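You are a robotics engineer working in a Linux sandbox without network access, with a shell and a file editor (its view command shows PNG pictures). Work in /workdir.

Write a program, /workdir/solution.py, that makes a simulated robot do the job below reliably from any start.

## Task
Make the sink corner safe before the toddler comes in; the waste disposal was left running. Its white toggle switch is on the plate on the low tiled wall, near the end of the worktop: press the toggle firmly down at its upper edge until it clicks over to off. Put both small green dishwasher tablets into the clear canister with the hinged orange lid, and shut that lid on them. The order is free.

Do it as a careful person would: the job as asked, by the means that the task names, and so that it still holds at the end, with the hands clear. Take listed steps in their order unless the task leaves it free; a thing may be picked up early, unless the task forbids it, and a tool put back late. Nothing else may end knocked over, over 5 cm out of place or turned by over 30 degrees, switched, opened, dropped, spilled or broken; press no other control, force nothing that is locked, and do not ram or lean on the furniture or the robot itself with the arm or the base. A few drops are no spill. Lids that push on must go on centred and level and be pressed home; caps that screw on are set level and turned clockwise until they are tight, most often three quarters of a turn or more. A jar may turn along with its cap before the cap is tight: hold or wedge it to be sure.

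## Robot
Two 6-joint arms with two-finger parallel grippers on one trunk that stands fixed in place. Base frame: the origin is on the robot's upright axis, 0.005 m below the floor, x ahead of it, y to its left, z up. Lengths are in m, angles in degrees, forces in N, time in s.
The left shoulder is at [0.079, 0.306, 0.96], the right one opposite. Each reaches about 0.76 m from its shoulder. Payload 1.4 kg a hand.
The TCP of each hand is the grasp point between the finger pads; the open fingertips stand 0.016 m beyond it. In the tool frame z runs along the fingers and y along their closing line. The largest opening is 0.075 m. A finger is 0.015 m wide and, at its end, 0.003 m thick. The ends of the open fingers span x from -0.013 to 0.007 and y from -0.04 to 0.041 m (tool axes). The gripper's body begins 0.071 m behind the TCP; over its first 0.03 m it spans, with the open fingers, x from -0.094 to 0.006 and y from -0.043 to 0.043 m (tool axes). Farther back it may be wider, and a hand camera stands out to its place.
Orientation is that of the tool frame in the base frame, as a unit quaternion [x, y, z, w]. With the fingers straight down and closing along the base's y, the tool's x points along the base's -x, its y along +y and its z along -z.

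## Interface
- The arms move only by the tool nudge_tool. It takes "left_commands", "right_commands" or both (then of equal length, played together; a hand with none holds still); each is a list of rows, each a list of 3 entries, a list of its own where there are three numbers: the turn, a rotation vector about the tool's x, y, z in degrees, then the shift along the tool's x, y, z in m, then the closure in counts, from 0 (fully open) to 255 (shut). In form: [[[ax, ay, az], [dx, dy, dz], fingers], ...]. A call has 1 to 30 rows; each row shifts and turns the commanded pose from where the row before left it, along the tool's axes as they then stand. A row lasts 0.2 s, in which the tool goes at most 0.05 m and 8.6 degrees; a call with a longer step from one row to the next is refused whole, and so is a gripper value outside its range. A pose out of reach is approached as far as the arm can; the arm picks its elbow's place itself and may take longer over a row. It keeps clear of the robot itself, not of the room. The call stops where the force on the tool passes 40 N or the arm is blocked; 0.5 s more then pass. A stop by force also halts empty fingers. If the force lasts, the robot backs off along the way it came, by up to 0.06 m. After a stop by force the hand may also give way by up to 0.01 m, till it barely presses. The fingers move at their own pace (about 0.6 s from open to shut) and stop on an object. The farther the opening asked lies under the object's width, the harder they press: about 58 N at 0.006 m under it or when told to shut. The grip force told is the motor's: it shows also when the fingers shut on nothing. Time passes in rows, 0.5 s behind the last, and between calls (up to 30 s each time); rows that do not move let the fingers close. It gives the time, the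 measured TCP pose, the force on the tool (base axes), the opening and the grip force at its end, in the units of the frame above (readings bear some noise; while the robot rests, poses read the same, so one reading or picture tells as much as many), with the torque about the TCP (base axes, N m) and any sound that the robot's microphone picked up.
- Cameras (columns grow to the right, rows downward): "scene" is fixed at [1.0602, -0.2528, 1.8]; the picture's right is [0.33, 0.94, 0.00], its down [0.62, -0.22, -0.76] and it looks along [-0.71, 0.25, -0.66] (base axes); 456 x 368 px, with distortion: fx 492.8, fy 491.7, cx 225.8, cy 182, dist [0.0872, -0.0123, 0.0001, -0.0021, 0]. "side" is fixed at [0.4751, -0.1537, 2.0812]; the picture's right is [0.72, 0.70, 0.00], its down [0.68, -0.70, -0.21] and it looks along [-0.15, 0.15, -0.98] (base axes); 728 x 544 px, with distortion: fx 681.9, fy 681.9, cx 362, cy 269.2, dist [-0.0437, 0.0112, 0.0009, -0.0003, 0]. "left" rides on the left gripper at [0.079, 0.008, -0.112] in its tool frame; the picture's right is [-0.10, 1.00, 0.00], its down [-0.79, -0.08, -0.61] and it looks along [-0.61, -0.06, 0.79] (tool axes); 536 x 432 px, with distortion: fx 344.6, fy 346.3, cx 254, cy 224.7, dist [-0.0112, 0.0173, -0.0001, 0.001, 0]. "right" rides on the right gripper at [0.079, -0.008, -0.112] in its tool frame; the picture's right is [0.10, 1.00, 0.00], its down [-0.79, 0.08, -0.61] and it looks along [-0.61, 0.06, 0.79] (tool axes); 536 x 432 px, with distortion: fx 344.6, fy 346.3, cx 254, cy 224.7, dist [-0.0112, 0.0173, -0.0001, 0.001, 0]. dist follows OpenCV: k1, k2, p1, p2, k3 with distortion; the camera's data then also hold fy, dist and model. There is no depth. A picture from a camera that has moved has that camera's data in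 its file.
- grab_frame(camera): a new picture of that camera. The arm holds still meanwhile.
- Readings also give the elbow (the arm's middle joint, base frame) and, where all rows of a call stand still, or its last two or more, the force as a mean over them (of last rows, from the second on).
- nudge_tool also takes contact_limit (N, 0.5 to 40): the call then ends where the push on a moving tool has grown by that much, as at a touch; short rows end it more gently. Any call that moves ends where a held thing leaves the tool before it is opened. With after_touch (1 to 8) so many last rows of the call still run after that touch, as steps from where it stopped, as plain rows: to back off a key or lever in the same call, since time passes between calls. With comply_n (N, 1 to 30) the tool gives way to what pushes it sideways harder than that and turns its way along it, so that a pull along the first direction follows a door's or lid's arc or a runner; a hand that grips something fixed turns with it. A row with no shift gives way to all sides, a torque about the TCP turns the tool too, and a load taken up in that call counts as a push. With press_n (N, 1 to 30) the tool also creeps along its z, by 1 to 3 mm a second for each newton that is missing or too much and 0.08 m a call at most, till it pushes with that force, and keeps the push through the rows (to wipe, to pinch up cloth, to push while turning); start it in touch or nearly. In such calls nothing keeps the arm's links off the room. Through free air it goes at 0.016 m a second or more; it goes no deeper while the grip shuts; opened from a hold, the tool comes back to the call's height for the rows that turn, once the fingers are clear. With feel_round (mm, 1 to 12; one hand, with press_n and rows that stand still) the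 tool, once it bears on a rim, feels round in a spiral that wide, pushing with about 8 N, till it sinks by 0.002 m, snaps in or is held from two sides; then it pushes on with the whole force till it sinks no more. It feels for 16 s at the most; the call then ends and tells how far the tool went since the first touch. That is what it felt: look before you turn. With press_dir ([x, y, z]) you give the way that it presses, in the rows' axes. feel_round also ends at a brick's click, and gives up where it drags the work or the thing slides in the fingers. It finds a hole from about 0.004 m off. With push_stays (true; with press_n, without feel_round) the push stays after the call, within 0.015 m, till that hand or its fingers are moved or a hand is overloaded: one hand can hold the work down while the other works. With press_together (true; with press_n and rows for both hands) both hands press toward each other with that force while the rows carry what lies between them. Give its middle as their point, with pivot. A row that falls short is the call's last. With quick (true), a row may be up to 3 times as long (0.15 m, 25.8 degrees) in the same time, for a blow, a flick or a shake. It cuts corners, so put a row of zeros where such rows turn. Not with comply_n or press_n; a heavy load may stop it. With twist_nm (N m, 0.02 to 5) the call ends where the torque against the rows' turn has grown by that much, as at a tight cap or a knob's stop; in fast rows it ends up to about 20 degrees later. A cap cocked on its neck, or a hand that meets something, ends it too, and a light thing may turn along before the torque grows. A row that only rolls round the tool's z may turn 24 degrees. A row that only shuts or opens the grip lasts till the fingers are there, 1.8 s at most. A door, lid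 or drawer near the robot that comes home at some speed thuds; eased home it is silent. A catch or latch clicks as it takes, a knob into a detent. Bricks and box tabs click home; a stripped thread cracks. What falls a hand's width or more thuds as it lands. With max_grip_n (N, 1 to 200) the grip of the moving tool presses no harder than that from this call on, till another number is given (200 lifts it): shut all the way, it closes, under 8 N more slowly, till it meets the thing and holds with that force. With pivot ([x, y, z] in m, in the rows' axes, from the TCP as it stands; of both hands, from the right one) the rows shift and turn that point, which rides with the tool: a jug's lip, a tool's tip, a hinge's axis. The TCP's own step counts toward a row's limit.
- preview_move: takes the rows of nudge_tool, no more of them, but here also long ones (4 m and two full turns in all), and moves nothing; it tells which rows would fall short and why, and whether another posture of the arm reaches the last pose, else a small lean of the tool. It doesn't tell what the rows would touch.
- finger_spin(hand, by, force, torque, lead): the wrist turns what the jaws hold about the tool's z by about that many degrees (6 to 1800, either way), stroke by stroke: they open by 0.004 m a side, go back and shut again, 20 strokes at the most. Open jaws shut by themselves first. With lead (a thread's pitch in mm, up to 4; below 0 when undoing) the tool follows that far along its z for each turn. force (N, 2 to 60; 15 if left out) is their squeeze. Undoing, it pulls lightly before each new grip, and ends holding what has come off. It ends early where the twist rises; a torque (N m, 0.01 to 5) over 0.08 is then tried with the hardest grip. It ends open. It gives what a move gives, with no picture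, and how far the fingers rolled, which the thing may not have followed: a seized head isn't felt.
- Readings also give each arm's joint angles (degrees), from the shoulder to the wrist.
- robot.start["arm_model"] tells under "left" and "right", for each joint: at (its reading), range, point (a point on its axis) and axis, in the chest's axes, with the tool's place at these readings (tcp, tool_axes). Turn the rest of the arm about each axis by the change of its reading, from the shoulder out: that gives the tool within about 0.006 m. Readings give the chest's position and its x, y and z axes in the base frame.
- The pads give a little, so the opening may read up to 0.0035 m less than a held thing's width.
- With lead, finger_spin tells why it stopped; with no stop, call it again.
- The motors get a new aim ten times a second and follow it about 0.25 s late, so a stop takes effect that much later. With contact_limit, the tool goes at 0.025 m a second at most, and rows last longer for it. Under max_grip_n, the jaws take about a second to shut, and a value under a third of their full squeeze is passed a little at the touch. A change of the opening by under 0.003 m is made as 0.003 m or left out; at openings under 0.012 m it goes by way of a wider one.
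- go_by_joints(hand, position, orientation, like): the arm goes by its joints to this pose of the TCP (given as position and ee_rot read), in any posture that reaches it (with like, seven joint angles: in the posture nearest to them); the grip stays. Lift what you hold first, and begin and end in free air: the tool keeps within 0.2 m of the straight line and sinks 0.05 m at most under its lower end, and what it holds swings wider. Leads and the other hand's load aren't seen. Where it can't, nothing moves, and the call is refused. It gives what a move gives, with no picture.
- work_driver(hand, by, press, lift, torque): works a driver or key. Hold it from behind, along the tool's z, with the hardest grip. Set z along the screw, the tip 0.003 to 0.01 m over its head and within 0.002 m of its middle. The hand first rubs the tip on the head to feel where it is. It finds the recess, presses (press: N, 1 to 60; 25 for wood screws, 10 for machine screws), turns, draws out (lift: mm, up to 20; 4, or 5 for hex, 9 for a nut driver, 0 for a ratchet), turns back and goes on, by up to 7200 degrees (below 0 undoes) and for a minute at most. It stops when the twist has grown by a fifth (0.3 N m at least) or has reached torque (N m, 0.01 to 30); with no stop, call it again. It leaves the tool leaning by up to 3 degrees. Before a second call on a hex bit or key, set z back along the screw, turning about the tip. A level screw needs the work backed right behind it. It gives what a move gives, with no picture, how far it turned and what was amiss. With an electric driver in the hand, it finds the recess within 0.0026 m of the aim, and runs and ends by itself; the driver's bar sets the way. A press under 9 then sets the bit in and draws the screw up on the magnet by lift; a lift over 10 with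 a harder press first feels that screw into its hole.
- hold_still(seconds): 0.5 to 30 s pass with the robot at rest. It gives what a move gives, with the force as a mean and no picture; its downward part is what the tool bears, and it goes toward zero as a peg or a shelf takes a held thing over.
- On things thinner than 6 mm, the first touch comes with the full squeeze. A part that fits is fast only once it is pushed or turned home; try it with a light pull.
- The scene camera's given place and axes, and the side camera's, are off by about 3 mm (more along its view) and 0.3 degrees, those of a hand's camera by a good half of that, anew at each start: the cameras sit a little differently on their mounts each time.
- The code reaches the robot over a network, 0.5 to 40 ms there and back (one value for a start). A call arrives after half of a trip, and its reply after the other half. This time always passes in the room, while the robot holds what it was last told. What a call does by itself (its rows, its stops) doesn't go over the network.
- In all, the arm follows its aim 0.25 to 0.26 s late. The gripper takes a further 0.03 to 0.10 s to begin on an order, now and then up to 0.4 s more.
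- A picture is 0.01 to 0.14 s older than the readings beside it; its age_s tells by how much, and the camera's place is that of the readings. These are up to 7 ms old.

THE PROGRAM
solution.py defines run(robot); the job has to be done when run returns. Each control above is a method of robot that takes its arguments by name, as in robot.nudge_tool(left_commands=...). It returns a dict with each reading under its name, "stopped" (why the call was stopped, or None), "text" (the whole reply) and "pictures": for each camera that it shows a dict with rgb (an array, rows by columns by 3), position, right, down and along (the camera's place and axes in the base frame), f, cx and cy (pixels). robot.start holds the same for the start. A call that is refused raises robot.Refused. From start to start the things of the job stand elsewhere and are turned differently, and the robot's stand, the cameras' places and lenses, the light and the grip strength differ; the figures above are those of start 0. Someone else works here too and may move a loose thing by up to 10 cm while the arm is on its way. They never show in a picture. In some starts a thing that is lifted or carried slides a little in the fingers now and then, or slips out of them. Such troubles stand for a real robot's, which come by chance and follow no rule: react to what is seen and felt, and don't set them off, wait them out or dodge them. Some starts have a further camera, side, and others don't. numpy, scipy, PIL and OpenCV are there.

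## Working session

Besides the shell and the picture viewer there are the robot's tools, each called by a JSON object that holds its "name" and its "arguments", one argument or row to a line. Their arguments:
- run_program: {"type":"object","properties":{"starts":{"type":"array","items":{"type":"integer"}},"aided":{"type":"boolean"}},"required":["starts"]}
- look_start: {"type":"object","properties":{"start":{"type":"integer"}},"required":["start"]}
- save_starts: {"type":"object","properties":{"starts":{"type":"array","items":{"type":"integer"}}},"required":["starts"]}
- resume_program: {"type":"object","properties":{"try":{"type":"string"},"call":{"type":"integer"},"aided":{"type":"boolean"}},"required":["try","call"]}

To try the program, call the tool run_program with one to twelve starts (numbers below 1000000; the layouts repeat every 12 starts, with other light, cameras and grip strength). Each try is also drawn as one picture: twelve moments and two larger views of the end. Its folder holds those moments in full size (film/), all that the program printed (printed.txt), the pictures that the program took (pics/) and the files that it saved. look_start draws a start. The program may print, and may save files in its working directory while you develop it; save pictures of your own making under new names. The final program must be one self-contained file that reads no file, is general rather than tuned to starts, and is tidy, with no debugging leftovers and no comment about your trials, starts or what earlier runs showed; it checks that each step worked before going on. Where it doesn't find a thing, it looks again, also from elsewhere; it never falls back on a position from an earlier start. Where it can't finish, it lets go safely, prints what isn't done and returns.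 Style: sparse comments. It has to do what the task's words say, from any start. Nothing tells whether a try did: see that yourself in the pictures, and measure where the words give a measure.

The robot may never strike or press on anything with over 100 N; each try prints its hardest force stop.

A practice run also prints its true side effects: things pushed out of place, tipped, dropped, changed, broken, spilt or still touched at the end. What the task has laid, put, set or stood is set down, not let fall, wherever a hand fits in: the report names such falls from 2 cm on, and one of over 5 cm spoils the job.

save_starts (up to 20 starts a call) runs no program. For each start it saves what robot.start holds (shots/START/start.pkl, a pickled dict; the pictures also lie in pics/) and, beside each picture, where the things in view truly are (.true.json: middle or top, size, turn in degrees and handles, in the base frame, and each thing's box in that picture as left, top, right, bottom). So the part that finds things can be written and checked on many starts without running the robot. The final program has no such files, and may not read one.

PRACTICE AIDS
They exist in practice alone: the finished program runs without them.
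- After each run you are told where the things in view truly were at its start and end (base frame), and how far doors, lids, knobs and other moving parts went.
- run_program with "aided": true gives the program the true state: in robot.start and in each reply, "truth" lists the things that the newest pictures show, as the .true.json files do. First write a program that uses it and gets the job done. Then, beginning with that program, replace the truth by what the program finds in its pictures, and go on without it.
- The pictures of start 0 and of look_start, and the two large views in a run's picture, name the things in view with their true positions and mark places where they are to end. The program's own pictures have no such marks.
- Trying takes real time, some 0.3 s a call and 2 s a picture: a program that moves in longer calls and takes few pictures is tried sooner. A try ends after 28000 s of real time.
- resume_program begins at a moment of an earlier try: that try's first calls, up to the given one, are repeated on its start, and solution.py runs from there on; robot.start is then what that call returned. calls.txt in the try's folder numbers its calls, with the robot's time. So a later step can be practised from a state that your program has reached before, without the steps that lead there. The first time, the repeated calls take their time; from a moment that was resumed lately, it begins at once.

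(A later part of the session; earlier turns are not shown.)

View /workdir/pics/a.png

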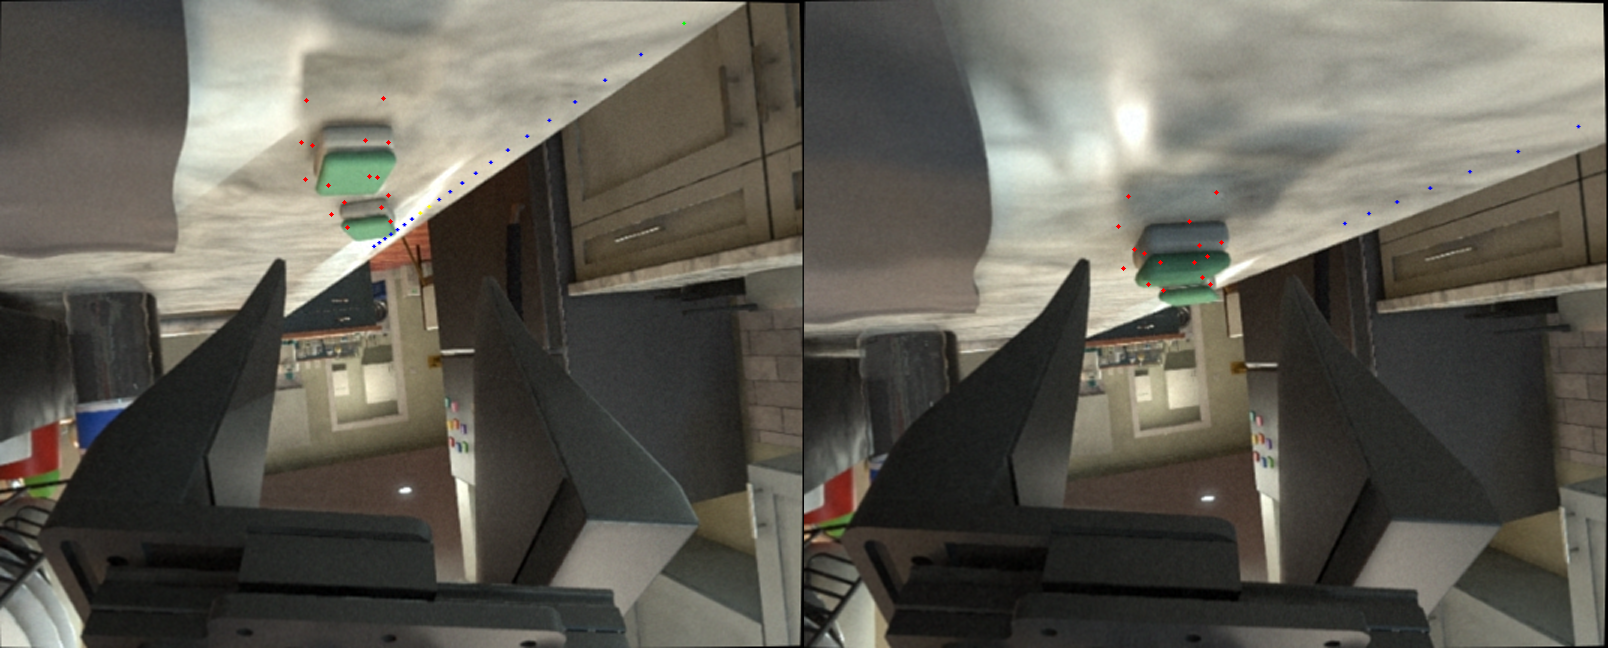

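```bash
cd /workdir && ls src dev runs && wc -l src/* && cat src/a_head.py src/b_shapes.py src/c_arm.py
```

```text
dev:
ba.py
base0.py
build.py
cal4.pkl
core0.py
data.py
dry.py
ed.py
exp1.py
fit_lid.py
fit_lid2.py
handshape.py
lid_items.pkl
logs.py
o2.py
ortho.py
rd.py
reg.py
replay.py
shim.py
sol.py
t_5.py
t_can.py
t_green.py
t_hand.py
t_p2.py
t_plan.py
t_room.py
t_show.py
t_start.py
t_tog.py
vis0.py
wall.py
watch.py

runs:
003_start1
006_start4
007_start4
008_start0
008_start19
008_start2
008_start8
009_start0
009_start19
009_start5

src:
a_head.py
b_shapes.py
c_arm.py
d_vision.py
e_world.py
f_space.py
g_moves.py
h_driver.py
i_job.py
   74 src/a_head.py
  128 src/b_shapes.py
  116 src/c_arm.py
  182 src/d_vision.py
  300 src/e_world.py
  102 src/f_space.py
  260 src/g_moves.py
  100 src/h_driver.py
  273 src/i_job.py
 1535 total
"""Switches the waste disposal off, puts both dishwasher tablets into the canister and shuts its lid.

Poses are 4 x 4 matrices, lengths metres, angles radians. Known shapes are fitted to the
pictures, and every approach is corrected by the hand's own camera.
"""
from functools import reduce

import cv2
import numpy as np
from numpy.linalg import inv, norm
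from scipy.spatial.distance import cdist
from scipy.spatial.transform import Rotation

DEG = np.pi / 180
X, Y, Z = np.eye(3)
RNG = np.random.default_rng(0)


class Trouble(Exception):
    """A step did not work out."""


# ---------------------------------------------------------------- geometry

def unit(v):
    v = np.asarray(v, float)
    return v / (norm(v, axis=-1, keepdims=True) + 1e-12)


def pose(position=(0, 0, 0), rotation=np.eye(3)):
    position = np.asarray(position, float)
    T = np.zeros(np.broadcast_shapes(position.shape[:-1], rotation.shape[:-2]) + (4, 4))
    T[..., :3, :3], T[..., :3, 3], T[..., 3, 3] = rotation, position, 1
    return T


def shift(x, y, z):
    return pose(np.stack(np.broadcast_arrays(x, y, z), -1))


def turn(axis, angle=1.0):
    vector = np.asarray(angle, float)[..., None] * axis
    matrix = Rotation.from_rotvec(vector.reshape(-1, 3)).as_matrix()
    return pose(rotation=matrix.reshape(vector.shape + (3,)))


def turn_of(T):
    return Rotation.from_matrix(T[..., :3, :3].reshape(-1, 3, 3)).as_rotvec().reshape(T.shape[:-2] + (3,))


def upright(state):
    return pose(state[..., :3]) @ turn(Z, state[..., 3])


def axes(z, x):
    z = unit(z)
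    x = unit(x - z * np.sum(x * z, -1, keepdims=True))
    z = np.broadcast_to(z, x.shape)
    return np.stack([x, np.cross(z, x), z], -1)


def at(T):
    return T[..., :3, 3]


def apply(T, points):
    points = np.asarray(points, float)
    if points.ndim == 1:
        return T[..., :3, :3] @ points + at(T)
    return points @ np.swapaxes(T[..., :3, :3], -1, -2) + at(T)[..., None, :]


def wrap(angle, period=2 * np.pi):
    return (angle + period / 2) % period - period / 2


# ---------------------------------------------------------------- shapes
# Room frame: origin in the toggle's pivot, x along the wall away from the worktop's end, y out of the wall.

TOP, END, FRONT = -0.116, -0.165, 0.546
MAT = [-0.15, 0.2, TOP, 0.23, 0.41, -0.112]
RACK = [0.255, 0.0, TOP, 1.0, 0.26, 0.15]
FURNITURE = np.array([
    MAT, RACK,
    [END, -0.01, -1.1, 2.0, FRONT, TOP],           # worktop
    [-0.153, -0.125, -1.1, 2.0, -0.006, 0.1],      # low wall
    [-0.076, -0.01, -0.039, 0.024, 0.0, 0.039],    # switch plate
    [END, -0.6, 0.076, 2.0, 0.011, 0.108],         # raised top
    [-0.16, -0.6, 0.1, 0.01, -0.02, 0.55],         # shelf riser
    [0.0, -0.6, 0.1, 0.35, -0.14, 0.4],            # cups and kettle
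    [0.37, 0.25, TOP, 1.0, 0.39, 0.15],            # bottles
    [0.17, 0.06, TOP, 0.24, 0.135, -0.055],        # bottle nipple
    [0.155, 0.245, TOP, 0.22, 0.315, -0.07],       # pacifier
    [-0.14, 0.5, -0.4, 0.5, 0.565, -0.2],          # dishwasher controls
    [-0.13, 0.5, -0.38, 0.5, 0.62, -0.27],         # dishwasher handle
    [-2.0, -0.7, -1.1, -0.53, -0.17, 1.0],         # pantry
    [-2.0, -1.0, -1.1, 2.0, -0.54, 1.0],           # wall
])


def room_edges():
    """Rows of: point, tangent, way to the brighter side (none for a dark joint), surface normal."""
    tiles, dark = -0.0064, 0 * X
    tops = [((END, 0, TOP), (END, FRONT, TOP), X, Z), ((END, FRONT, TOP), (0.7, FRONT, TOP), -Y, Z),
            ((END, -0.4, 0.107), (END, 0.01, 0.107), X, Z), ((END, 0.01, 0.107), (0.4, 0.01, 0.107), Z - Y, Y)]
    wall = [((-0.0755, -0.001, -0.0385), (0.0235, -0.001, -0.0385), Z, Y),
            ((-0.0755, tiles, 0.0385), (0.0235, tiles, 0.0385), -Z, Y),
            ((-0.0755, -0.001, -0.0385), (-0.0755, -0.001, 0.0385), X, Y),
            ((0.0235, -0.001, -0.0385), (0.0235, -0.001, 0.0385), -X, Y),
            ((-0.1513, tiles, -0.11), (-0.1513, tiles, 0.07), X, Y),
            ((0.145, tiles, -0.035), (0.145, tiles, 0.035), dark, Y)]
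    wall += [((a, tiles, z), (b, tiles, z), dark, Y)
             for z in (-0.037, 0.0387) for a, b in ((-0.15, -0.085), (0.03, 0.25))]
    wall += [((x, tiles, a), (x, tiles, b), dark, Y)
             for x in (-0.0827, 0.0693, 0.221) for a, b in ((-0.112, -0.042), (0.042, 0.07))]
    rows = []
    for lines, pitch in ((tops, 0.016), (wall, 0.009)):
        for a, b, bright, normal in lines:
            span = np.subtract(b, a)
            points = np.linspace(a, b, 2 * int(norm(span) / pitch) + 1)[1::2]
            rows += [np.r_[p, unit(span), bright, normal] for p in points]
    return np.array(rows)


ROOM_EDGES = room_edges()


class Prism:
    """An upright block with rounded corners."""

    def __init__(self, middle, half, corner, heights, coloured=False, hinged=False, pitch=0.009):
        self.middle, self.half, self.corner, self.heights = middle, half, corner, heights
        self.coloured, self.hinged = coloured, hinged
        arc = np.linspace(0.01, 0.99, 5) if corner else [0.5]
        angles = np.concatenate([(k + np.array(arc)) * np.pi / 2 for k in range(4)])
        rays = np.c_[np.cos(angles), np.sin(angles), 0 * angles]
        ring = np.r_[middle, 0] + np.sign(rays) * (np.r_[half, 0] - corner) + corner * rays
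        following = np.roll(ring, -1, 0)
        outward = unit(np.cross(following - ring, Z))
        self.normals = np.r_[outward, [-Z, Z]]
        self.offsets = np.r_[np.sum(outward * ring, 1), -heights[0], heights[1]]
        lines = [(a + z * Z, b + z * Z) for z in heights for a, b in zip(ring, following) if norm(b - a) > 0.0015]
        lines += [(a + heights[0] * Z, a + heights[1] * Z) for a in ring]
        self.edges = np.array([np.r_[p, unit(b - a)] for a, b in lines
                               for p in np.linspace(a, b, 2 * max(1, round(norm(b - a) / pitch)) + 1)[1::2]])

    def outline(self, x, y):
        dx = np.abs(x - self.middle[0]) - (self.half[0] - self.corner)
        dy = np.abs(y - self.middle[1]) - (self.half[1] - self.corner)
        return beyond(dx, dy) - self.corner

    def distance(self, x, y, z):
        return beyond(self.outline(x, y), np.maximum(self.heights[0] - z, z - self.heights[1]))

    def hit(self, origin, rays):
        """How far along each ray the block begins."""
        slope = rays @ self.normals.T + 1e-15
        t = (self.offsets - self.normals @ origin) / slope
        enter, leave = np.where(slope < 0, t, 0).max(-1), np.where(slope > 0, t, np.inf).min(-1)
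        return np.where(enter < leave, enter, np.inf)


def beyond(*gaps):
    """Signed distance to a box, from the signed distances along its axes."""
    return np.sqrt(sum(np.maximum(g, 0) ** 2 for g in gaps)) + np.minimum(reduce(np.maximum, gaps), 0)


def box_distance(points, boxes):
    x = np.ascontiguousarray(np.moveaxis(points, -1, 0), np.float32)
    return np.min([beyond(*(np.maximum(box[k] - x[k], x[k] - box[k + 3]) for k in range(3)))
                   for box in np.float32(boxes)], 0)


# Canister frame: origin in the middle of the rim, hinge on the +y side. Hinged parts are given from the hinge.
HINGE, DEPTH, FLOOR, WIDE_OPEN = 0.066, 0.088, -0.084, 100 * DEG
BOWL = Prism((0, 0), (0.0625, 0.065), 0.025, (-DEPTH, 0))
HOLLOW = Prism((0, 0), (0.058, 0.0605), 0.024, (FLOOR, 1))
LID = [
    Prism((0, -0.069), (0.0647, 0.0638), 0.03, (0, 0.012), True, True),
    Prism((0, -0.069), (0.0614, 0.0605), 0.0265, (0.012, 0.0146), True, True),
    Prism((0, -0.141), (0.0213, 0.0135), 0, (0.0053, 0.0128), True, True),           # tab
    Prism((0, 0), (0.035, 0.004), 0, (-0.004, 0.004), True, True),                   # hinge
    Prism((0, 0.066), (0.0304, 0.0024), 0, (-0.03, 0), True),                        # hinge plate
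    Prism((0, -0.0555), (0.0214, 0.0214), 0.0214, (0.081, 0.0905), True, True),      # pump knob
    Prism((0, -0.0555), (0.007, 0.007), 0.007, (0.045, 0.081), False, True),         # pump rod
    Prism((0, -0.0555), (0.022, 0.022), 0.022, (0.0146, 0.045), False, True),        # pump body
    Prism((0.036, -0.099), (0.009, 0.009), 0.009, (0.0146, 0.022), False, True),     # release button
    Prism((-0.036, -0.099), (0.005, 0.005), 0.005, (0.0146, 0.028), False, True),    # indicator peg
]

TOGGLE = Prism((0, 0.017), (0.005, 0.007), 0, (-0.0035, 0.0035), pitch=0.002)

THICK = 0.015
TABLET = [Prism((0, 0), (0.0177, 0.0127), 0, (0, THICK / 2), True, pitch=0.004),
          Prism((0, 0), (0.0177, 0.0127), 0, (-THICK / 2, 0), pitch=0.004)]
TABLET_HALF = np.array([0.018, 0.013, THICK / 2])
TABLET_CORNERS = TABLET_HALF * [(x, y, z) for x in (-1, 1) for y in (-1, 1) for z in (-1, 1)]
TABLET_RESTS = [pose(), turn(X, np.pi), turn(X, np.pi / 2), turn(Y, np.pi / 2)]


def lid_pose(angle):
    return shift(0, HINGE, 0) @ turn(-X, angle)


# ---------------------------------------------------------------- arms

OPEN = 0.075
HOME = np.array([0, -35, 125, 30, 0, 0]) * DEG
TIP = np.array([0.0, 0, 0.013])
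WRIST = np.array([-0.044, 0, -0.1663])
SHOULDER, UPPER, FORE, CRANK, NECK = 0.02, 0.264, 0.245, 0.06, 0.074


def beads(first, last, count):
    return np.linspace(first, last, count)


LINK_BALLS = [beads((0, 0, 0.09, 0.045), (0, 0, UPPER, 0.055), 4),
              beads((-CRANK, 0, 0.03, 0.05), (-CRANK, 0, FORE, 0.04), 6),
              beads((-0.04, 0, 0.025, 0.035), (-0.065, 0, NECK, 0.042), 2)]
PALM_BALLS = np.concatenate([
    beads((-0.044, 0, -0.178, 0.04), (-0.044, 0, -0.103, 0.032), 4), [(-0.072, 0, -0.1, 0.025)],
    *[beads((-0.003, y, -0.078, 0.009), (-0.085, y, -0.078, 0.009), 4) for y in (-0.036, 0.036)],
    beads((-0.003, 0, -0.123, 0.0075), (0.066, 0, -0.123, 0.0075), 7), [(0.089, 0, -0.123, 0.021)]])
FINGER_BALLS = np.array([
    (0.003, 0.0015, 0.0135, 0.003), (-0.005, 0.0015, 0.0135, 0.003), (0.0025, 0.002, 0.006, 0.004),
    (-0.013, 0.002, 0.005, 0.004), (0.002, 0.003, -0.003, 0.005), (-0.02, 0.003, -0.004, 0.005),
    (0.001, 0.005, -0.013, 0.006), (-0.028, 0.004, -0.013, 0.006), (0, 0.008, -0.024, 0.008),
    (-0.019, 0.006, -0.022, 0.008), (-0.037, 0.005, -0.024, 0.008), (-0.001, 0.011, -0.038, 0.01),
    (-0.025, 0.01, -0.039, 0.01), (-0.048, 0.008, -0.038, 0.01), (-0.002, 0.015, -0.055, 0.012),
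    (-0.03, 0.014, -0.056, 0.012), (-0.06, 0.014, -0.055, 0.012), (-0.084, 0.014, -0.063, 0.013)])
BODY = slice(0, sum(map(len, LINK_BALLS)) + len(PALM_BALLS))
FINGERS = slice(BODY.stop, BODY.stop + 2 * len(FINGER_BALLS))
FINGER_CORNERS = np.array([
    (0.005, 0, 0.017), (-0.007, 0, 0.017), (0.005, 0.004, 0.017), (0.007, 0, -0.075), (0.007, 0.024, -0.058),
    (0.007, 0.024, -0.075), (-0.075, 0, -0.056), (-0.094, 0, -0.075), (-0.094, 0.024, -0.075)])


class Arm:
    """Joint values are: base yaw, three pitches, wrist yaw, roll."""

    def __init__(self, name, start):
        model = start["arm_model"][name]
        self.name = name
        self.sign = np.sign(model["axis"][0][2])
        self.base = np.array(start["chest position"]) + [*model["point"][0][:2], model["point"][1][2]]
        self.low, self.high = np.sort([self.joints(ends) for ends in np.transpose(model["range"])], 0)
        self.low[2] = np.arctan2(CRANK, FORE) + 2 * DEG
        self.update(start)
        self.mount = inv(self.read_pose) @ camera_pose(start["pictures"][name])
        self.command, self.aim, self.trim, self.opening = self.read_pose, self.read, 0, OPEN
        self.held = self.held_up = None

    def joints(self, angles):
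        a = np.array(angles, float)
        return np.array([self.sign * a[0], a[1], a[3], a[4], self.sign * (a[5] - 90), self.sign * a[6]]) * DEG

    def update(self, reply):
        self.read = self.joints(reply[self.name + "_joint angles"])
        rotation = Rotation.from_quat(reply[self.name + "_ee_rot"]).as_matrix()
        self.read_pose = pose(reply[self.name + "_position"], rotation)
        self.width = reply[self.name + "_width"]

    @property
    def gripping(self):
        return self.opening == 0 and 0.009 < self.width < 0.047

    def take(self, tool, tablet):
        self.held, self.held_up = inv(tool) @ tablet, tool[2, :3]
        self.held[1, 3] = 0

    def links(self, q):
        upper = pose(self.base) @ turn(Z, q[..., 0]) @ shift(SHOULDER, 0, 0) @ turn(Y, q[..., 1])
        fore = upper @ shift(0, 0, UPPER) @ turn(Y, q[..., 2])
        neck = fore @ shift(-CRANK, 0, FORE) @ turn(Y, q[..., 3])
        return upper, fore, neck, neck @ shift(0, 0, NECK) @ turn(X, q[..., 4]) @ turn(Z, q[..., 5]) @ pose(-WRIST)

    def forward(self, q):
        return self.links(q)[3]

    def inverse(self, T):
        """Joint values for a pose; out of reach, the elbow's value falls below its range."""
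        wrist = apply(T, WRIST) - self.base
        yaw = np.arctan2(wrist[..., 1], wrist[..., 0])
        R = turn(-Z, yaw) @ T
        pitch = np.arctan2(R[..., 0, 2], R[..., 2, 2])
        out = np.hypot(wrist[..., 0], wrist[..., 1]) - SHOULDER - NECK * np.sin(pitch)
        up = wrist[..., 2] - NECK * np.cos(pitch)
        fore = np.hypot(CRANK, FORE)
        cosine = (out ** 2 + up ** 2 - UPPER ** 2 - fore ** 2) / (2 * UPPER * fore)
        bend = np.arccos(np.clip(cosine, -1, 1))
        shoulder = np.arctan2(out, up) - np.arctan2(fore * np.sin(bend), UPPER + fore * np.cos(bend))
        elbow = bend + np.arctan2(CRANK, FORE)
        return np.stack([yaw, shoulder, elbow - np.maximum(cosine - 1, 0), wrap(pitch - shoulder - elbow),
                         np.arcsin(np.clip(-R[..., 1, 2], -1, 1)), np.arctan2(R[..., 1, 0], R[..., 1, 1])], -1)

    def slack(self, q):
        return np.minimum(q - self.low, self.high - q).min(-1)

    def aimed(self, point, angles, local=TIP):
        """The pose with a point of the tool at the given point; pitch, yaw and roll count from the arm's plane."""
        x, y, _ = np.moveaxis(point - self.base, -1, 0)
        return (pose(point) @ turn(Z, np.arctan2(y, x)) @ turn(Y, angles[..., 0]) @ turn(X, angles[..., 1])
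                @ turn(Z, angles[..., 2]) @ pose(-local))

    def balls(self, q, width):
        """Centres and radii of balls that cover the arm, its fingers and a held tablet."""
        finger = FINGER_BALLS + [0, width / 2, 0, 0]
        hand = np.r_[PALM_BALLS, finger, finger * [1, -1, 1, 1]]
        if self.held is not None:
            hand = np.r_[hand, np.c_[apply(self.held, TABLET_CORNERS), np.zeros(8)]]
        groups = LINK_BALLS + [hand]
        centres = [apply(T, group[:, :3]) for T, group in zip(self.links(q), groups)]
        return np.concatenate(centres, -2), np.concatenate(groups)[:, 3]


def camera_pose(picture):
    return pose(picture["position"], axes(picture["along"], np.array(picture["right"])))
```

```bash
cd /workdir && cat src/d_vision.py src/e_world.py
```

```text
# ---------------------------------------------------------------- pictures

class View:
    """An undistorted picture, with the arms' readings at its time."""

    def __init__(self, name, picture, arms):
        self.name, self.arm = name, arms.get(name)
        self.postures = [(arm, arm.read.copy(), arm.width) for arm in arms.values()]
        self.focal = np.array([picture["f"], picture.get("fy", picture["f"])])
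        self.centre = np.array([picture["cx"], picture["cy"]])
        lens = np.r_[np.c_[np.diag(self.focal), self.centre], [Z]], np.array(picture.get("dist", [0] * 5), float)
        rgb = np.ascontiguousarray(picture["rgb"])
        self.rgb = cv2.undistort(rgb, *lens).astype(np.float32)
        self.pose = camera_pose(picture)
        valid = cv2.undistort(np.full(rgb.shape[:2], 255, np.uint8), *lens)
        if self.arm:
            self.read = self.arm.read.copy()
            self.mount = inv(self.arm.forward(self.read)) @ self.pose
            finger = FINGER_CORNERS + [0, self.arm.width / 2, 0]
            rail = [(0.003, y, z) for y in (-0.045, 0.045) for z in (-0.062, -0.1)]
            for part in (finger, finger * [1, -1, 1], rail):
                corners = self.pixels(apply(inv(self.arm.mount), part))
                cv2.fillConvexPoly(valid, cv2.convexHull(corners.astype(np.int32)), 0)
        self.valid = (cv2.erode(valid, np.ones((9, 9), np.uint8), borderValue=0) > 250).astype(np.float32)
        self.fields = {}

    def pixels(self, points):
        return np.clip(points[..., :2] / np.maximum(points[..., 2:], 1e-3) * self.focal + self.centre, -9999, 9999)

    def channel(self, colour):
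        red, green, blue = np.moveaxis(self.rgb, 2, 0)
        if colour == "orange":
            return 5 * (red - green) / np.sqrt(red + green + 40)
        if colour == "green":
            return np.maximum(8 * (green - 0.7 * red - 0.3 * blue) / np.sqrt(red + green + 40), -2)
        return np.log((red + green + blue) / 3 + 25) / 0.012

    def edge(self, colour, blur, pixels, normals, joint):
        """Strength of the expected edge or dark line at the pixels, and of any such thing there."""
        if (colour, blur) not in self.fields:
            dy, dx = np.gradient(cv2.GaussianBlur(self.channel(colour), (0, 0), blur) * blur)
            dxy, dxx = np.gradient(1.5 * blur * dx)
            dyy = np.gradient(1.5 * blur * dy, axis=0)
            self.fields[colour, blur] = [np.dstack(d) * self.valid[..., None] for d in ((dx, dy), (dxx, dxy, dyy))]
        slopes, bends = self.fields[colour, blur]
        nx, ny = normals[..., 0], normals[..., 1]
        dx, dy = np.moveaxis(sample(slopes, pixels), -1, 0)
        wanted, whole = dx * nx + dy * ny, np.sqrt(dx * dx + dy * dy)
        if joint.any():
            dxx, dxy, dyy = np.moveaxis(sample(bends, pixels), -1, 0)
            wanted = np.where(joint, dxx * nx * nx + 2 * dxy * nx * ny + dyy * ny * ny, wanted)
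            whole = np.where(joint, np.sqrt(dxx * dxx + 2 * dxy * dxy + dyy * dyy), whole)
        return wanted, whole


def sample(image, pixels):
    grid = pixels.astype(np.float32).reshape(-1, pixels.shape[-2], 2)
    return cv2.remap(image, grid, None, cv2.INTER_LINEAR).reshape(pixels.shape[:-1] + image.shape[2:])


class Thing:
    """Something whose outline can be fitted: the room, the canister or a tablet."""

    def __init__(self, name, colour, parts=(), rest=pose()):
        self.name, self.colour, self.parts, self.rest = name, colour, parts, rest


ROOM = Thing("room", "grey")
CANISTER = Thing("canister", "orange", LID)


class Outline:
    """The edges of a thing that one view should show in a given state of the world."""

    def __init__(self, world, thing, view, state):
        self.world, self.thing, self.view = world, thing, view
        frames = world.frames(thing, state)
        eye = at(world.camera(view, state))
        eyes = [apply(inv(T), eye) for T in frames]
        if thing is ROOM:
            rows, hinged = ROOM_EDGES, np.zeros(len(ROOM_EDGES), bool)
            weight = np.clip(6 * np.sum(unit(eyes[0] - rows[:, :3]) * rows[:, 9:], 1) - 1, 0, 1)
        else:
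            rows, hinged = self.colour_borders(frames, eye, eyes)
            weight = np.ones(len(rows))
        self.rows, self.hinged, self.weight = rows, hinged, weight
        self.joint = ~rows[:, 6:9].any(1)
        self.side = np.ones(len(rows))
        if len(rows):
            pixels, normals = self.trace(state)
            inward = self.project(state, rows[:, :3] + 1e-3 * rows[:, 6:9])[0] - pixels
            self.side = np.where(np.sum(inward * normals, 1) < 0, -1, 1)

    def colour_borders(self, frames, eye, eyes):
        parts = self.thing.parts
        rows = np.concatenate([part.edges for part in parts])
        hinged = np.concatenate([[part.hinged] * len(part.edges) for part in parts])
        T = np.array(frames)[hinged.astype(int)]
        rays = rows[:, :3] - np.array(eyes)[hinged.astype(int)]
        across = unit(np.cross(rays, rows[:, 3:]))
        rays = np.einsum("nij,snj->sni", T[:, :3, :3], np.array([rays + 5e-5 * across, rays - 5e-5 * across]))
        depth = np.array([p.hit(eyes[p.hinged], rays @ frames[p.hinged][:3, :3]) for p in parts])
        coloured = np.array([p.coloured for p in parts])[depth.argmin(0)] & np.isfinite(depth.min(0))
        border = coloured[0] != coloured[1]
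        return np.c_[rows, np.where(coloured[0, :, None], across, -across)][border], hinged[border]

    def project(self, states, *point_sets):
        to_camera = inv(self.world.camera(self.view, states))
        frames = [to_camera @ T for T in self.world.frames(self.thing, states)]
        return [self.view.pixels(self.carry(frames, points)) for points in point_sets or [self.rows[:, :3]]]

    def carry(self, frames, points):
        moved = apply(frames[0], points)
        if self.hinged.any():
            moved[..., self.hinged, :] = apply(frames[1], points[self.hinged])
        return moved

    def trace(self, states):
        pixels, ahead = self.project(states, self.rows[:, :3], self.rows[:, :3] + 1e-3 * self.rows[:, 3:6])
        return pixels, unit(ahead - pixels)[..., ::-1] * [1, -1] * self.side[:, None]

    def hide(self, state):
        """Drops what lies outside the picture or behind an arm or the lid."""
        if len(self.rows):
            points = self.carry(self.world.frames(self.thing, state), self.rows[:, :3])
            shown = sample(self.view.valid, self.project(state)[0]) > 0.9
            self.weight = self.weight * (shown & self.world.in_sight(self.view, points, self.thing))
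        return self

    def score(self, states, blur):
        wanted, whole = self.view.edge(self.thing.colour, blur, *self.trace(states), self.joint)
        return (wanted / (whole + 1) * np.abs(wanted) / (whole + 1e-6)) @ self.weight

    def match(self, state, reach):
        """For each point the nearby edge in the picture, its normal, and how good it is."""
        pixels, normals = self.trace(state)
        steps = np.linspace(-2.5, 2.5, 31) * reach
        wanted, whole = self.view.edge(self.thing.colour, 1, pixels + steps[:, None, None] * normals,
                                       normals, self.joint)
        peak = (wanted >= np.roll(wanted, 1, 0)) & (wanted > np.roll(wanted, -1, 0)) & (wanted > 0)
        peak[[0, -1]] = False
        merit = peak * (wanted / (whole + 1)) ** 2 * np.exp(-0.5 * (steps[:, None] / reach) ** 2)
        best, each = merit.argmax(0), np.arange(len(pixels))
        before, top, after = (wanted[best + k, each] for k in (-1, 0, 1))
        between = np.clip(0.5 * (after - before) / np.maximum(2 * top - before - after, 1e-9), -0.5, 0.5)
        offset = steps[best] + (steps[1] - steps[0]) * between
        return pixels + offset[:, None] * normals, normals, merit[best, each] * self.weight


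class Fit:
    """The state that best explains a thing's edges in some views, given a prior."""

    def __init__(self, world, thing, views, state, mean, cov, reaches=(4, 3, 2, 1.5, 1.5)):
        self.thing = thing
        used = world.involved(thing, views)
        prior = inv(cov[np.ix_(used, used)])
        nudges = np.r_[np.zeros((1, len(state))), 1e-5 * np.eye(len(state))[used]]
        state = state.copy()
        for reach in reaches:
            info, pull = prior.copy(), prior @ (mean - state)[used]
            self.matched, self.expected = np.zeros(len(views)), np.zeros(len(views))
            for k, view in enumerate(views):
                outline = Outline(world, thing, view, state).hide(state)
                if outline.weight.any():
                    found, normals, merit = outline.match(state, reach)
                    miss = np.sum((outline.project(state + nudges)[0] - found) * normals, -1)
                    slope = (miss[1:] - miss[0]) / 1e-5
                    weighted = slope * merit / (1.3 * reach) ** 2
                    info, pull = info + weighted @ slope.T, pull - weighted @ miss[0]
                    self.matched[k], self.expected[k] = merit.sum(), outline.weight.sum()
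            state[used] += np.linalg.solve(info, pull)
        change = (state - mean)[used]
        gain = cov[:, used] @ prior
        self.state = mean + gain @ change
        self.cov = cov - gain @ (cov[np.ix_(used, used)] - inv(info)) @ gain.T
        self.cov = (self.cov + self.cov.T) / 2
        self.surprise = change @ prior @ change
        self.support = self.matched.sum()
        self.share = self.support / max(self.expected.sum(), 1)
        self.merit = self.support - 0.2 * self.expected.sum() - 0.1 * self.surprise


# ---------------------------------------------------------------- what is known

PLAY = np.array([0.2, 0.25, 0.3, 0.4, 0.4, 0.4]) * DEG
RIM = TOP + DEPTH + 0.005


class World:
    """A joint Gaussian estimate of the room, the loose things, and the cameras' and joints' errors."""

    def __init__(self, arms):
        self.arms = arms
        spreads = {"room": [1, 1, 0.008, 1], "canister": [1] * 7, "tablet": [1] * 4}
        wobble = np.array([0.002, 0.002, 0.004, 0.004, 0.004, 0.004])
        spreads.update({"scene mount": wobble, "side mount": wobble})
        for name in arms:
            spreads.update({name + " offset": np.array([1.2, 2, 2, 2.5, 2, 2]) * DEG,
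                            name + " play": PLAY, name + " mount": 0.5 * wobble})
        ends = np.cumsum([len(s) for s in spreads.values()])
        self.slots = {name: np.arange(end - len(s), end) for (name, s), end in zip(spreads.items(), ends)}
        self.state = np.zeros(ends[-1])
        self.cov = np.diag(np.concatenate(list(spreads.values())) ** 2)
        self.state[self.slots["canister"]] = [0, 0.3, RIM, 0, 0, 0, WIDE_OPEN]
        self.canister_seen = False
        self.tablets = []

    def __getitem__(self, name):
        return self.state[self.slots[name]]

    def involved(self, thing, views):
        names = {"room", thing.name}
        names |= {name for name in self.slots for view in views if name.startswith(view.name)}
        return np.sort(np.concatenate([self.slots[name] for name in names]))

    def afresh(self, name, value, spread):
        """Mean and covariance with one entry forgotten."""
        mean, cov, slot = self.state.copy(), self.cov.copy(), self.slots[name]
        mean[slot] = value
        cov[slot, :] = cov[:, slot] = 0
        cov[slot, slot] = np.square(spread)
        return mean, cov

    def arm_moved(self, arm, angle):
        slot, keep = self.slots[arm.name + " play"], np.exp(-angle / 0.6)
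        self.state[slot] *= keep
        self.cov[slot, :] *= keep
        self.cov[:, slot] *= keep
        self.cov[slot, slot] += (1 - keep ** 2) * PLAY ** 2

    def joint_error(self, arm, states=None):
        states = self.state if states is None else states
        return states[..., self.slots[arm.name + " offset"]] + states[..., self.slots[arm.name + " play"]]

    def other(self, arm):
        return self.arms["left" if arm.name == "right" else "right"]

    def posture(self, arm):
        return arm.read + self.joint_error(arm)

    def tool(self, arm):
        return arm.forward(self.posture(arm)) @ inv(arm.forward(arm.read)) @ arm.read_pose

    def camera(self, view, states):
        wobble = states[..., self.slots[view.name + " mount"]]
        T = view.arm.forward(view.read + self.joint_error(view.arm, states)) @ view.mount if view.arm else view.pose
        return T @ pose(wobble[..., :3]) @ turn(wobble[..., 3:])

    def frames(self, thing, states):
        T, own = upright(states[..., self.slots["room"]]), states[..., self.slots[thing.name]]
        if thing is ROOM:
            return [T]
        if thing is CANISTER:
            T = T @ upright(own) @ turn(own[..., 4:7] * [1, 1, 0])
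            return [T, T @ lid_pose(own[..., 6])]
        return [T @ upright(own) @ thing.rest]

    def where(self, thing):
        return self.frames(thing, self.state)[0]

    @property
    def lid_angle(self):
        return self["canister"][6]

    def in_sight(self, view, points, thing):
        eye = at(self.camera(view, self.state))
        rays = points - eye
        free = np.ones(len(points), bool)
        for arm, read, width in view.postures:
            if arm is not view.arm:
                centres, radii = arm.balls(read + self.joint_error(arm), width)
                t = np.clip((centres - eye) @ rays.T / np.sum(rays * rays, 1), 0, 1)
                free &= (norm(eye + t[..., None] * rays - centres[:, None], axis=2) > radii[:, None]).all(0)
        if self.canister_seen and thing is not CANISTER:
            lid = self.frames(CANISTER, self.state)[1]
            for part in LID:
                if part.hinged:
                    free &= part.hit(apply(inv(lid), eye), rays @ lid[:3, :3]) > 1
        return free

    def draw(self, mean, cov, count):
        values, vectors = np.linalg.eigh(cov)
        return mean + RNG.normal(size=(count, len(mean))) @ (vectors * np.sqrt(np.maximum(values, 0))).T

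    def rate(self, thing, views, centre, states, blur):
        total = np.zeros(len(states))
        for view in views:
            outline = Outline(self, thing, view, centre)
            if len(outline.rows):
                total += np.concatenate([outline.score(states[k:k + 1000], blur) for k in range(0, len(states), 1000)])
        return total

    def search(self, thing, views, groups, jitter, mean, cov, keep):
        """Rates groups of similar guesses against the views, and fits from the most promising."""
        leaders = []
        for group in groups:
            rating = self.rate(thing, views, group.mean(0), group, 3)
            leaders.append((rating.max(), group[rating.argmax()]))
        leaders.sort(key=lambda leader: -leader[0])
        refined = []
        for _, best in leaders[:3 * keep]:
            for blur, scale in ((3, 1), (2, 0.15)):
                group = np.r_[[best], self.draw(best, scale * jitter, 200)]
                rating = self.rate(thing, views, best, group, blur)
                best = group[rating.argmax()]
            refined.append((rating.max(), best))
        refined.sort(key=lambda leader: -leader[0])
        return max((Fit(self, thing, views, best, mean, cov) for _, best in refined[:keep]), key=lambda f: f.merit)

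    def guesses(self, name, mean, low, high, count, others=0.3):
        """States with one entry drawn evenly from a range."""
        states = self.draw(mean, others * self.cov, count)
        states[:, self.slots[name]] = RNG.uniform(low, high, (count, len(low)))
        return states

    def jitter(self, name, spread, others=0.2):
        cov, slot = others * self.afresh(name, 0, 0)[1], self.slots[name]
        cov[slot, slot] = np.square(spread)
        return cov

    def find_room(self, views):
        """Searches all that lies before the robot for the corner of the worktop."""
        mean, cov = self.afresh("room", [0.6, -0.2, 1.031, 0.5], [1, 1, 0.007, 1])
        groups = [self.guesses("room", mean, [0.3, -0.85, 1.031, yaw], [1.05, 0.45, 1.031, yaw + 4 * DEG], 3000)
                  for yaw in np.arange(-32, 100, 4) * DEG]
        fit = self.search(ROOM, views, groups, self.jitter("room", [0.012, 0.012, 0.003, 0.03]), mean, cov, 6)
        for _ in range(2):
            best, span = fit.state[self.slots["room"]], np.array([0.04, 0.04, 0.005, 0.07])
            groups = [self.guesses("room", mean, best - span, best + span, 500) for _ in range(6)]
            again = self.search(ROOM, views, groups, self.jitter("room", [0.005, 0.005, 0.003, 0.01]), mean, cov, 3)
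            fit = max(fit, again, key=lambda f: f.merit)
        return fit

    def see_room(self, views):
        """Finds the errors of the views' cameras and arms from the room's edges."""
        groups = [self.draw(self.state, scale * self.cov, 300) for scale in np.linspace(0.2, 2.5, 9)]
        return self.believe(self.search(ROOM, views, groups, 0.1 * self.cov, self.state, self.cov, 3), 25, 0.35)

    def toggle_down(self, view):
        """By how much better the picture fits a toggle that points down than one that points up."""
        wall = inv(self.camera(view, self.state)) @ self.where(ROOM)
        points, tangents = TOGGLE.edges[:, :3], TOGGLE.edges[:, 3:]
        scores = []
        for angle in (-20 * DEG, 20 * DEG):
            T = wall @ pose(RNG.normal(0, 0.0008, (60, 3))) @ turn(X, angle)
            pixels, ahead = view.pixels(apply(T, points)), view.pixels(apply(T, points + 1e-3 * tangents))
            wanted, whole = view.edge("grey", 1, pixels, unit(ahead - pixels)[..., ::-1] * [1, -1], np.False_)
            scores.append(np.mean((wanted / (whole + 1)) ** 2, 1).max())
        return scores[0] - scores[1]

    def believe(self, fit, support, share):
        good = fit.support >= support and fit.share >= share and fit.surprise < 45
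        if good:
            self.state, self.cov = fit.state, fit.cov
        return good

    def seek_canister(self, views, angles):
        """Searches the whole worktop for the lid."""
        span = np.ptp(angles)
        mean, cov = self.afresh("canister", [0, 0.3, RIM, 0, 0, 0, np.mean(angles)],
                                [1, 1, 0.002, 30, 0.02, 0.02, 0.01 + span])
        tints = [(view, view.channel("orange"), inv(self.camera(view, mean))) for view in views]
        groups = []
        for angle in angles:
            for yaw in np.arange(0, 360, 15) * DEG:
                group = self.guesses("canister", mean, [END, 0.05, RIM, yaw, 0, 0, angle],
                                     [0.3, FRONT, RIM, yaw + 15 * DEG, 0, 0, angle], 2500)
                middle = apply(self.frames(CANISTER, group)[1], [0, -0.069, 0.007])
                tint = sum(sample(orange, view.pixels(apply(T, middle))) for view, orange, T in tints)
                groups.append(group[np.argsort(-tint)[:400]])
        jitter = self.jitter("canister", [0.007, 0.007, 0, 0.1, 0, 0, 0.1 * span])
        return self.search(CANISTER, views, groups, jitter, mean, cov, 4)

    def see_canister(self, views, angles):
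        """Follows the canister, whose lid stands about at one of the angles, also if it was moved."""
        fits = []
        if self.canister_seen:
            slot, span = self.slots["canister"], np.ptp(angles)
            mean, cov = self.state.copy(), self.cov.copy()
            mean[slot[6]] = np.mean(angles)
            cov[slot, slot] += np.square([0.002, 0.002, 0.0003, 0.02, 0.003, 0.003, 0.002])
            groups = [self.draw(mean, cov, 300) for _ in angles]
            for group, angle in zip(groups, angles):
                group[:, slot[6]] = RNG.normal(angle, 0.4 * span / len(angles), len(group))
            jitter = 0.2 * np.cov(groups[0].T)
            cov[slot[6], slot[6]] += span ** 2
            fits.append(self.search(CANISTER, views, groups, jitter, mean, cov, 2))
        if not fits or fits[0].share < 0.5:
            fits.append(self.seek_canister(views, angles[::2]))
            fits[-1].merit -= 3
        stored, before = self.stored(), upright(self["canister"])
        found = self.believe(max(fits, key=lambda f: f.merit), 15, 0.3)
        for tablet in stored:
            tablet.put(upright(self["canister"]) @ inv(before) @ tablet.place)
        self.canister_seen |= found
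        return found

    def green_spots(self, view):
        """Places on the worktop where a tablet may lie, in the room frame."""
        x, y = np.meshgrid(np.arange(END - 0.02, 0.5, 0.002), np.arange(0, FRONT + 0.02, 0.002))
        grid = at(shift(x, y, TOP + THICK))
        to_camera = inv(self.camera(view, self.state)) @ self.where(ROOM)
        pixels = view.pixels(apply(to_camera, grid))
        valid, green = sample(view.valid, pixels), sample(view.channel("green"), pixels)
        green = np.maximum(green - np.median(np.r_[0, green[valid > 0]]), 0) * valid
        peaks = cv2.GaussianBlur(green, (0, 0), 4) - cv2.GaussianBlur(green, (0, 0), 14)
        spots = []
        while peaks.max() > 2.5 and len(spots) < 4:
            spot = grid.reshape(-1, 3)[peaks.argmax()]
            peaks[norm(grid - spot, axis=2) < 0.025] = 0
            if box_distance(np.linspace(spot, at(inv(to_camera)), 100), [RACK]).min() > 0:
                spots.append(spot)
        return spots

    def in_canister(self, spot):
        x, y, _ = apply(inv(self.where(CANISTER)) @ self.where(ROOM), spot)
        return BOWL.distance(x, y, -DEPTH / 2) < 0

    def stored(self):
        return [tablet for tablet in self.tablets if self.in_canister(tablet.spot)]

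    def loose(self):
        return [tablet for tablet in self.tablets if not self.in_canister(tablet.spot)]

    def ground(self, spot):
        """The height that a thing at this spot lies on, and its uncertainty."""
        if self.in_canister(spot):
            return self["canister"][2] + FLOOR, 0.003
        from_mat = box_distance(np.r_[spot[:2], 0], [MAT + np.r_[-Z, Z]])
        return np.interp(from_mat, [-0.02, 0.02], [MAT[5], TOP]), 0.002 if from_mat < 0.025 else 0.0007

    def fit_tablet(self, views, spot):
        best = None
        for rest in TABLET_RESTS:
            ground, doubt = self.ground(spot)
            middle = np.r_[spot[:2], ground + np.abs(rest[2, :3]) @ TABLET_HALF]
            mean, cov = self.afresh("tablet", [*middle, 0], [0.05, 0.05, doubt, 30])
            span = np.array([0.012, 0.012, 0])
            groups = [self.guesses("tablet", mean, [*middle - span, yaw], [*middle + span, yaw + 20 * DEG], 200, 0)
                      for yaw in np.arange(0, 180, 20) * DEG]
            jitter = self.jitter("tablet", [0.002, 0.002, 0, 0.1], 0)
            fit = self.search(Thing("tablet", "green", TABLET, rest), views, groups, jitter, mean, cov, 2)
            if best is None or fit.share > best.share + 0.08:
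                best = fit
            if best.share > 0.55:
                break
        return best

    def see_tablets(self, view):
        """Notes the tablets that a view shows, and forgets those that it shows to be gone."""
        spots = self.green_spots(view)
        to_camera = inv(self.camera(view, self.state))
        for tablet in list(self.tablets):
            rim = apply(self.where(ROOM), tablet.spot + 0.02 * np.array([X, Y, -X, -Y]))
            shown = sample(view.valid, view.pixels(apply(to_camera, rim))) * self.in_sight(view, rim, ROOM)
            if shown.all() and all(norm(spot - tablet.spot) > 0.025 for spot in spots):
                self.tablets.remove(tablet)
        seen = []
        for spot in spots:
            fit = self.fit_tablet([view], spot)
            tablet = Tablet(upright(fit.state[self.slots["tablet"]]) @ fit.thing.rest)
            if fit.support > 6 and fit.share > 0.33 and all(t.apart(tablet) for t in seen):
                seen.append(tablet)
        self.tablets = [old for old in self.tablets if all(old.apart(t) for t in seen)] + seen
        return seen


class Tablet:
    """A tablet's pose in the room frame."""

    def __init__(self, place):
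        self.put(place)

    def put(self, place):
        self.place, self.spot = place, at(place)
        level = place[:3, np.abs(place[2, :2]).argmin()]
        self.yaw = np.arctan2(level[1], level[0])

    def apart(self, other):
        return norm(self.spot - other.spot) > 0.02
```

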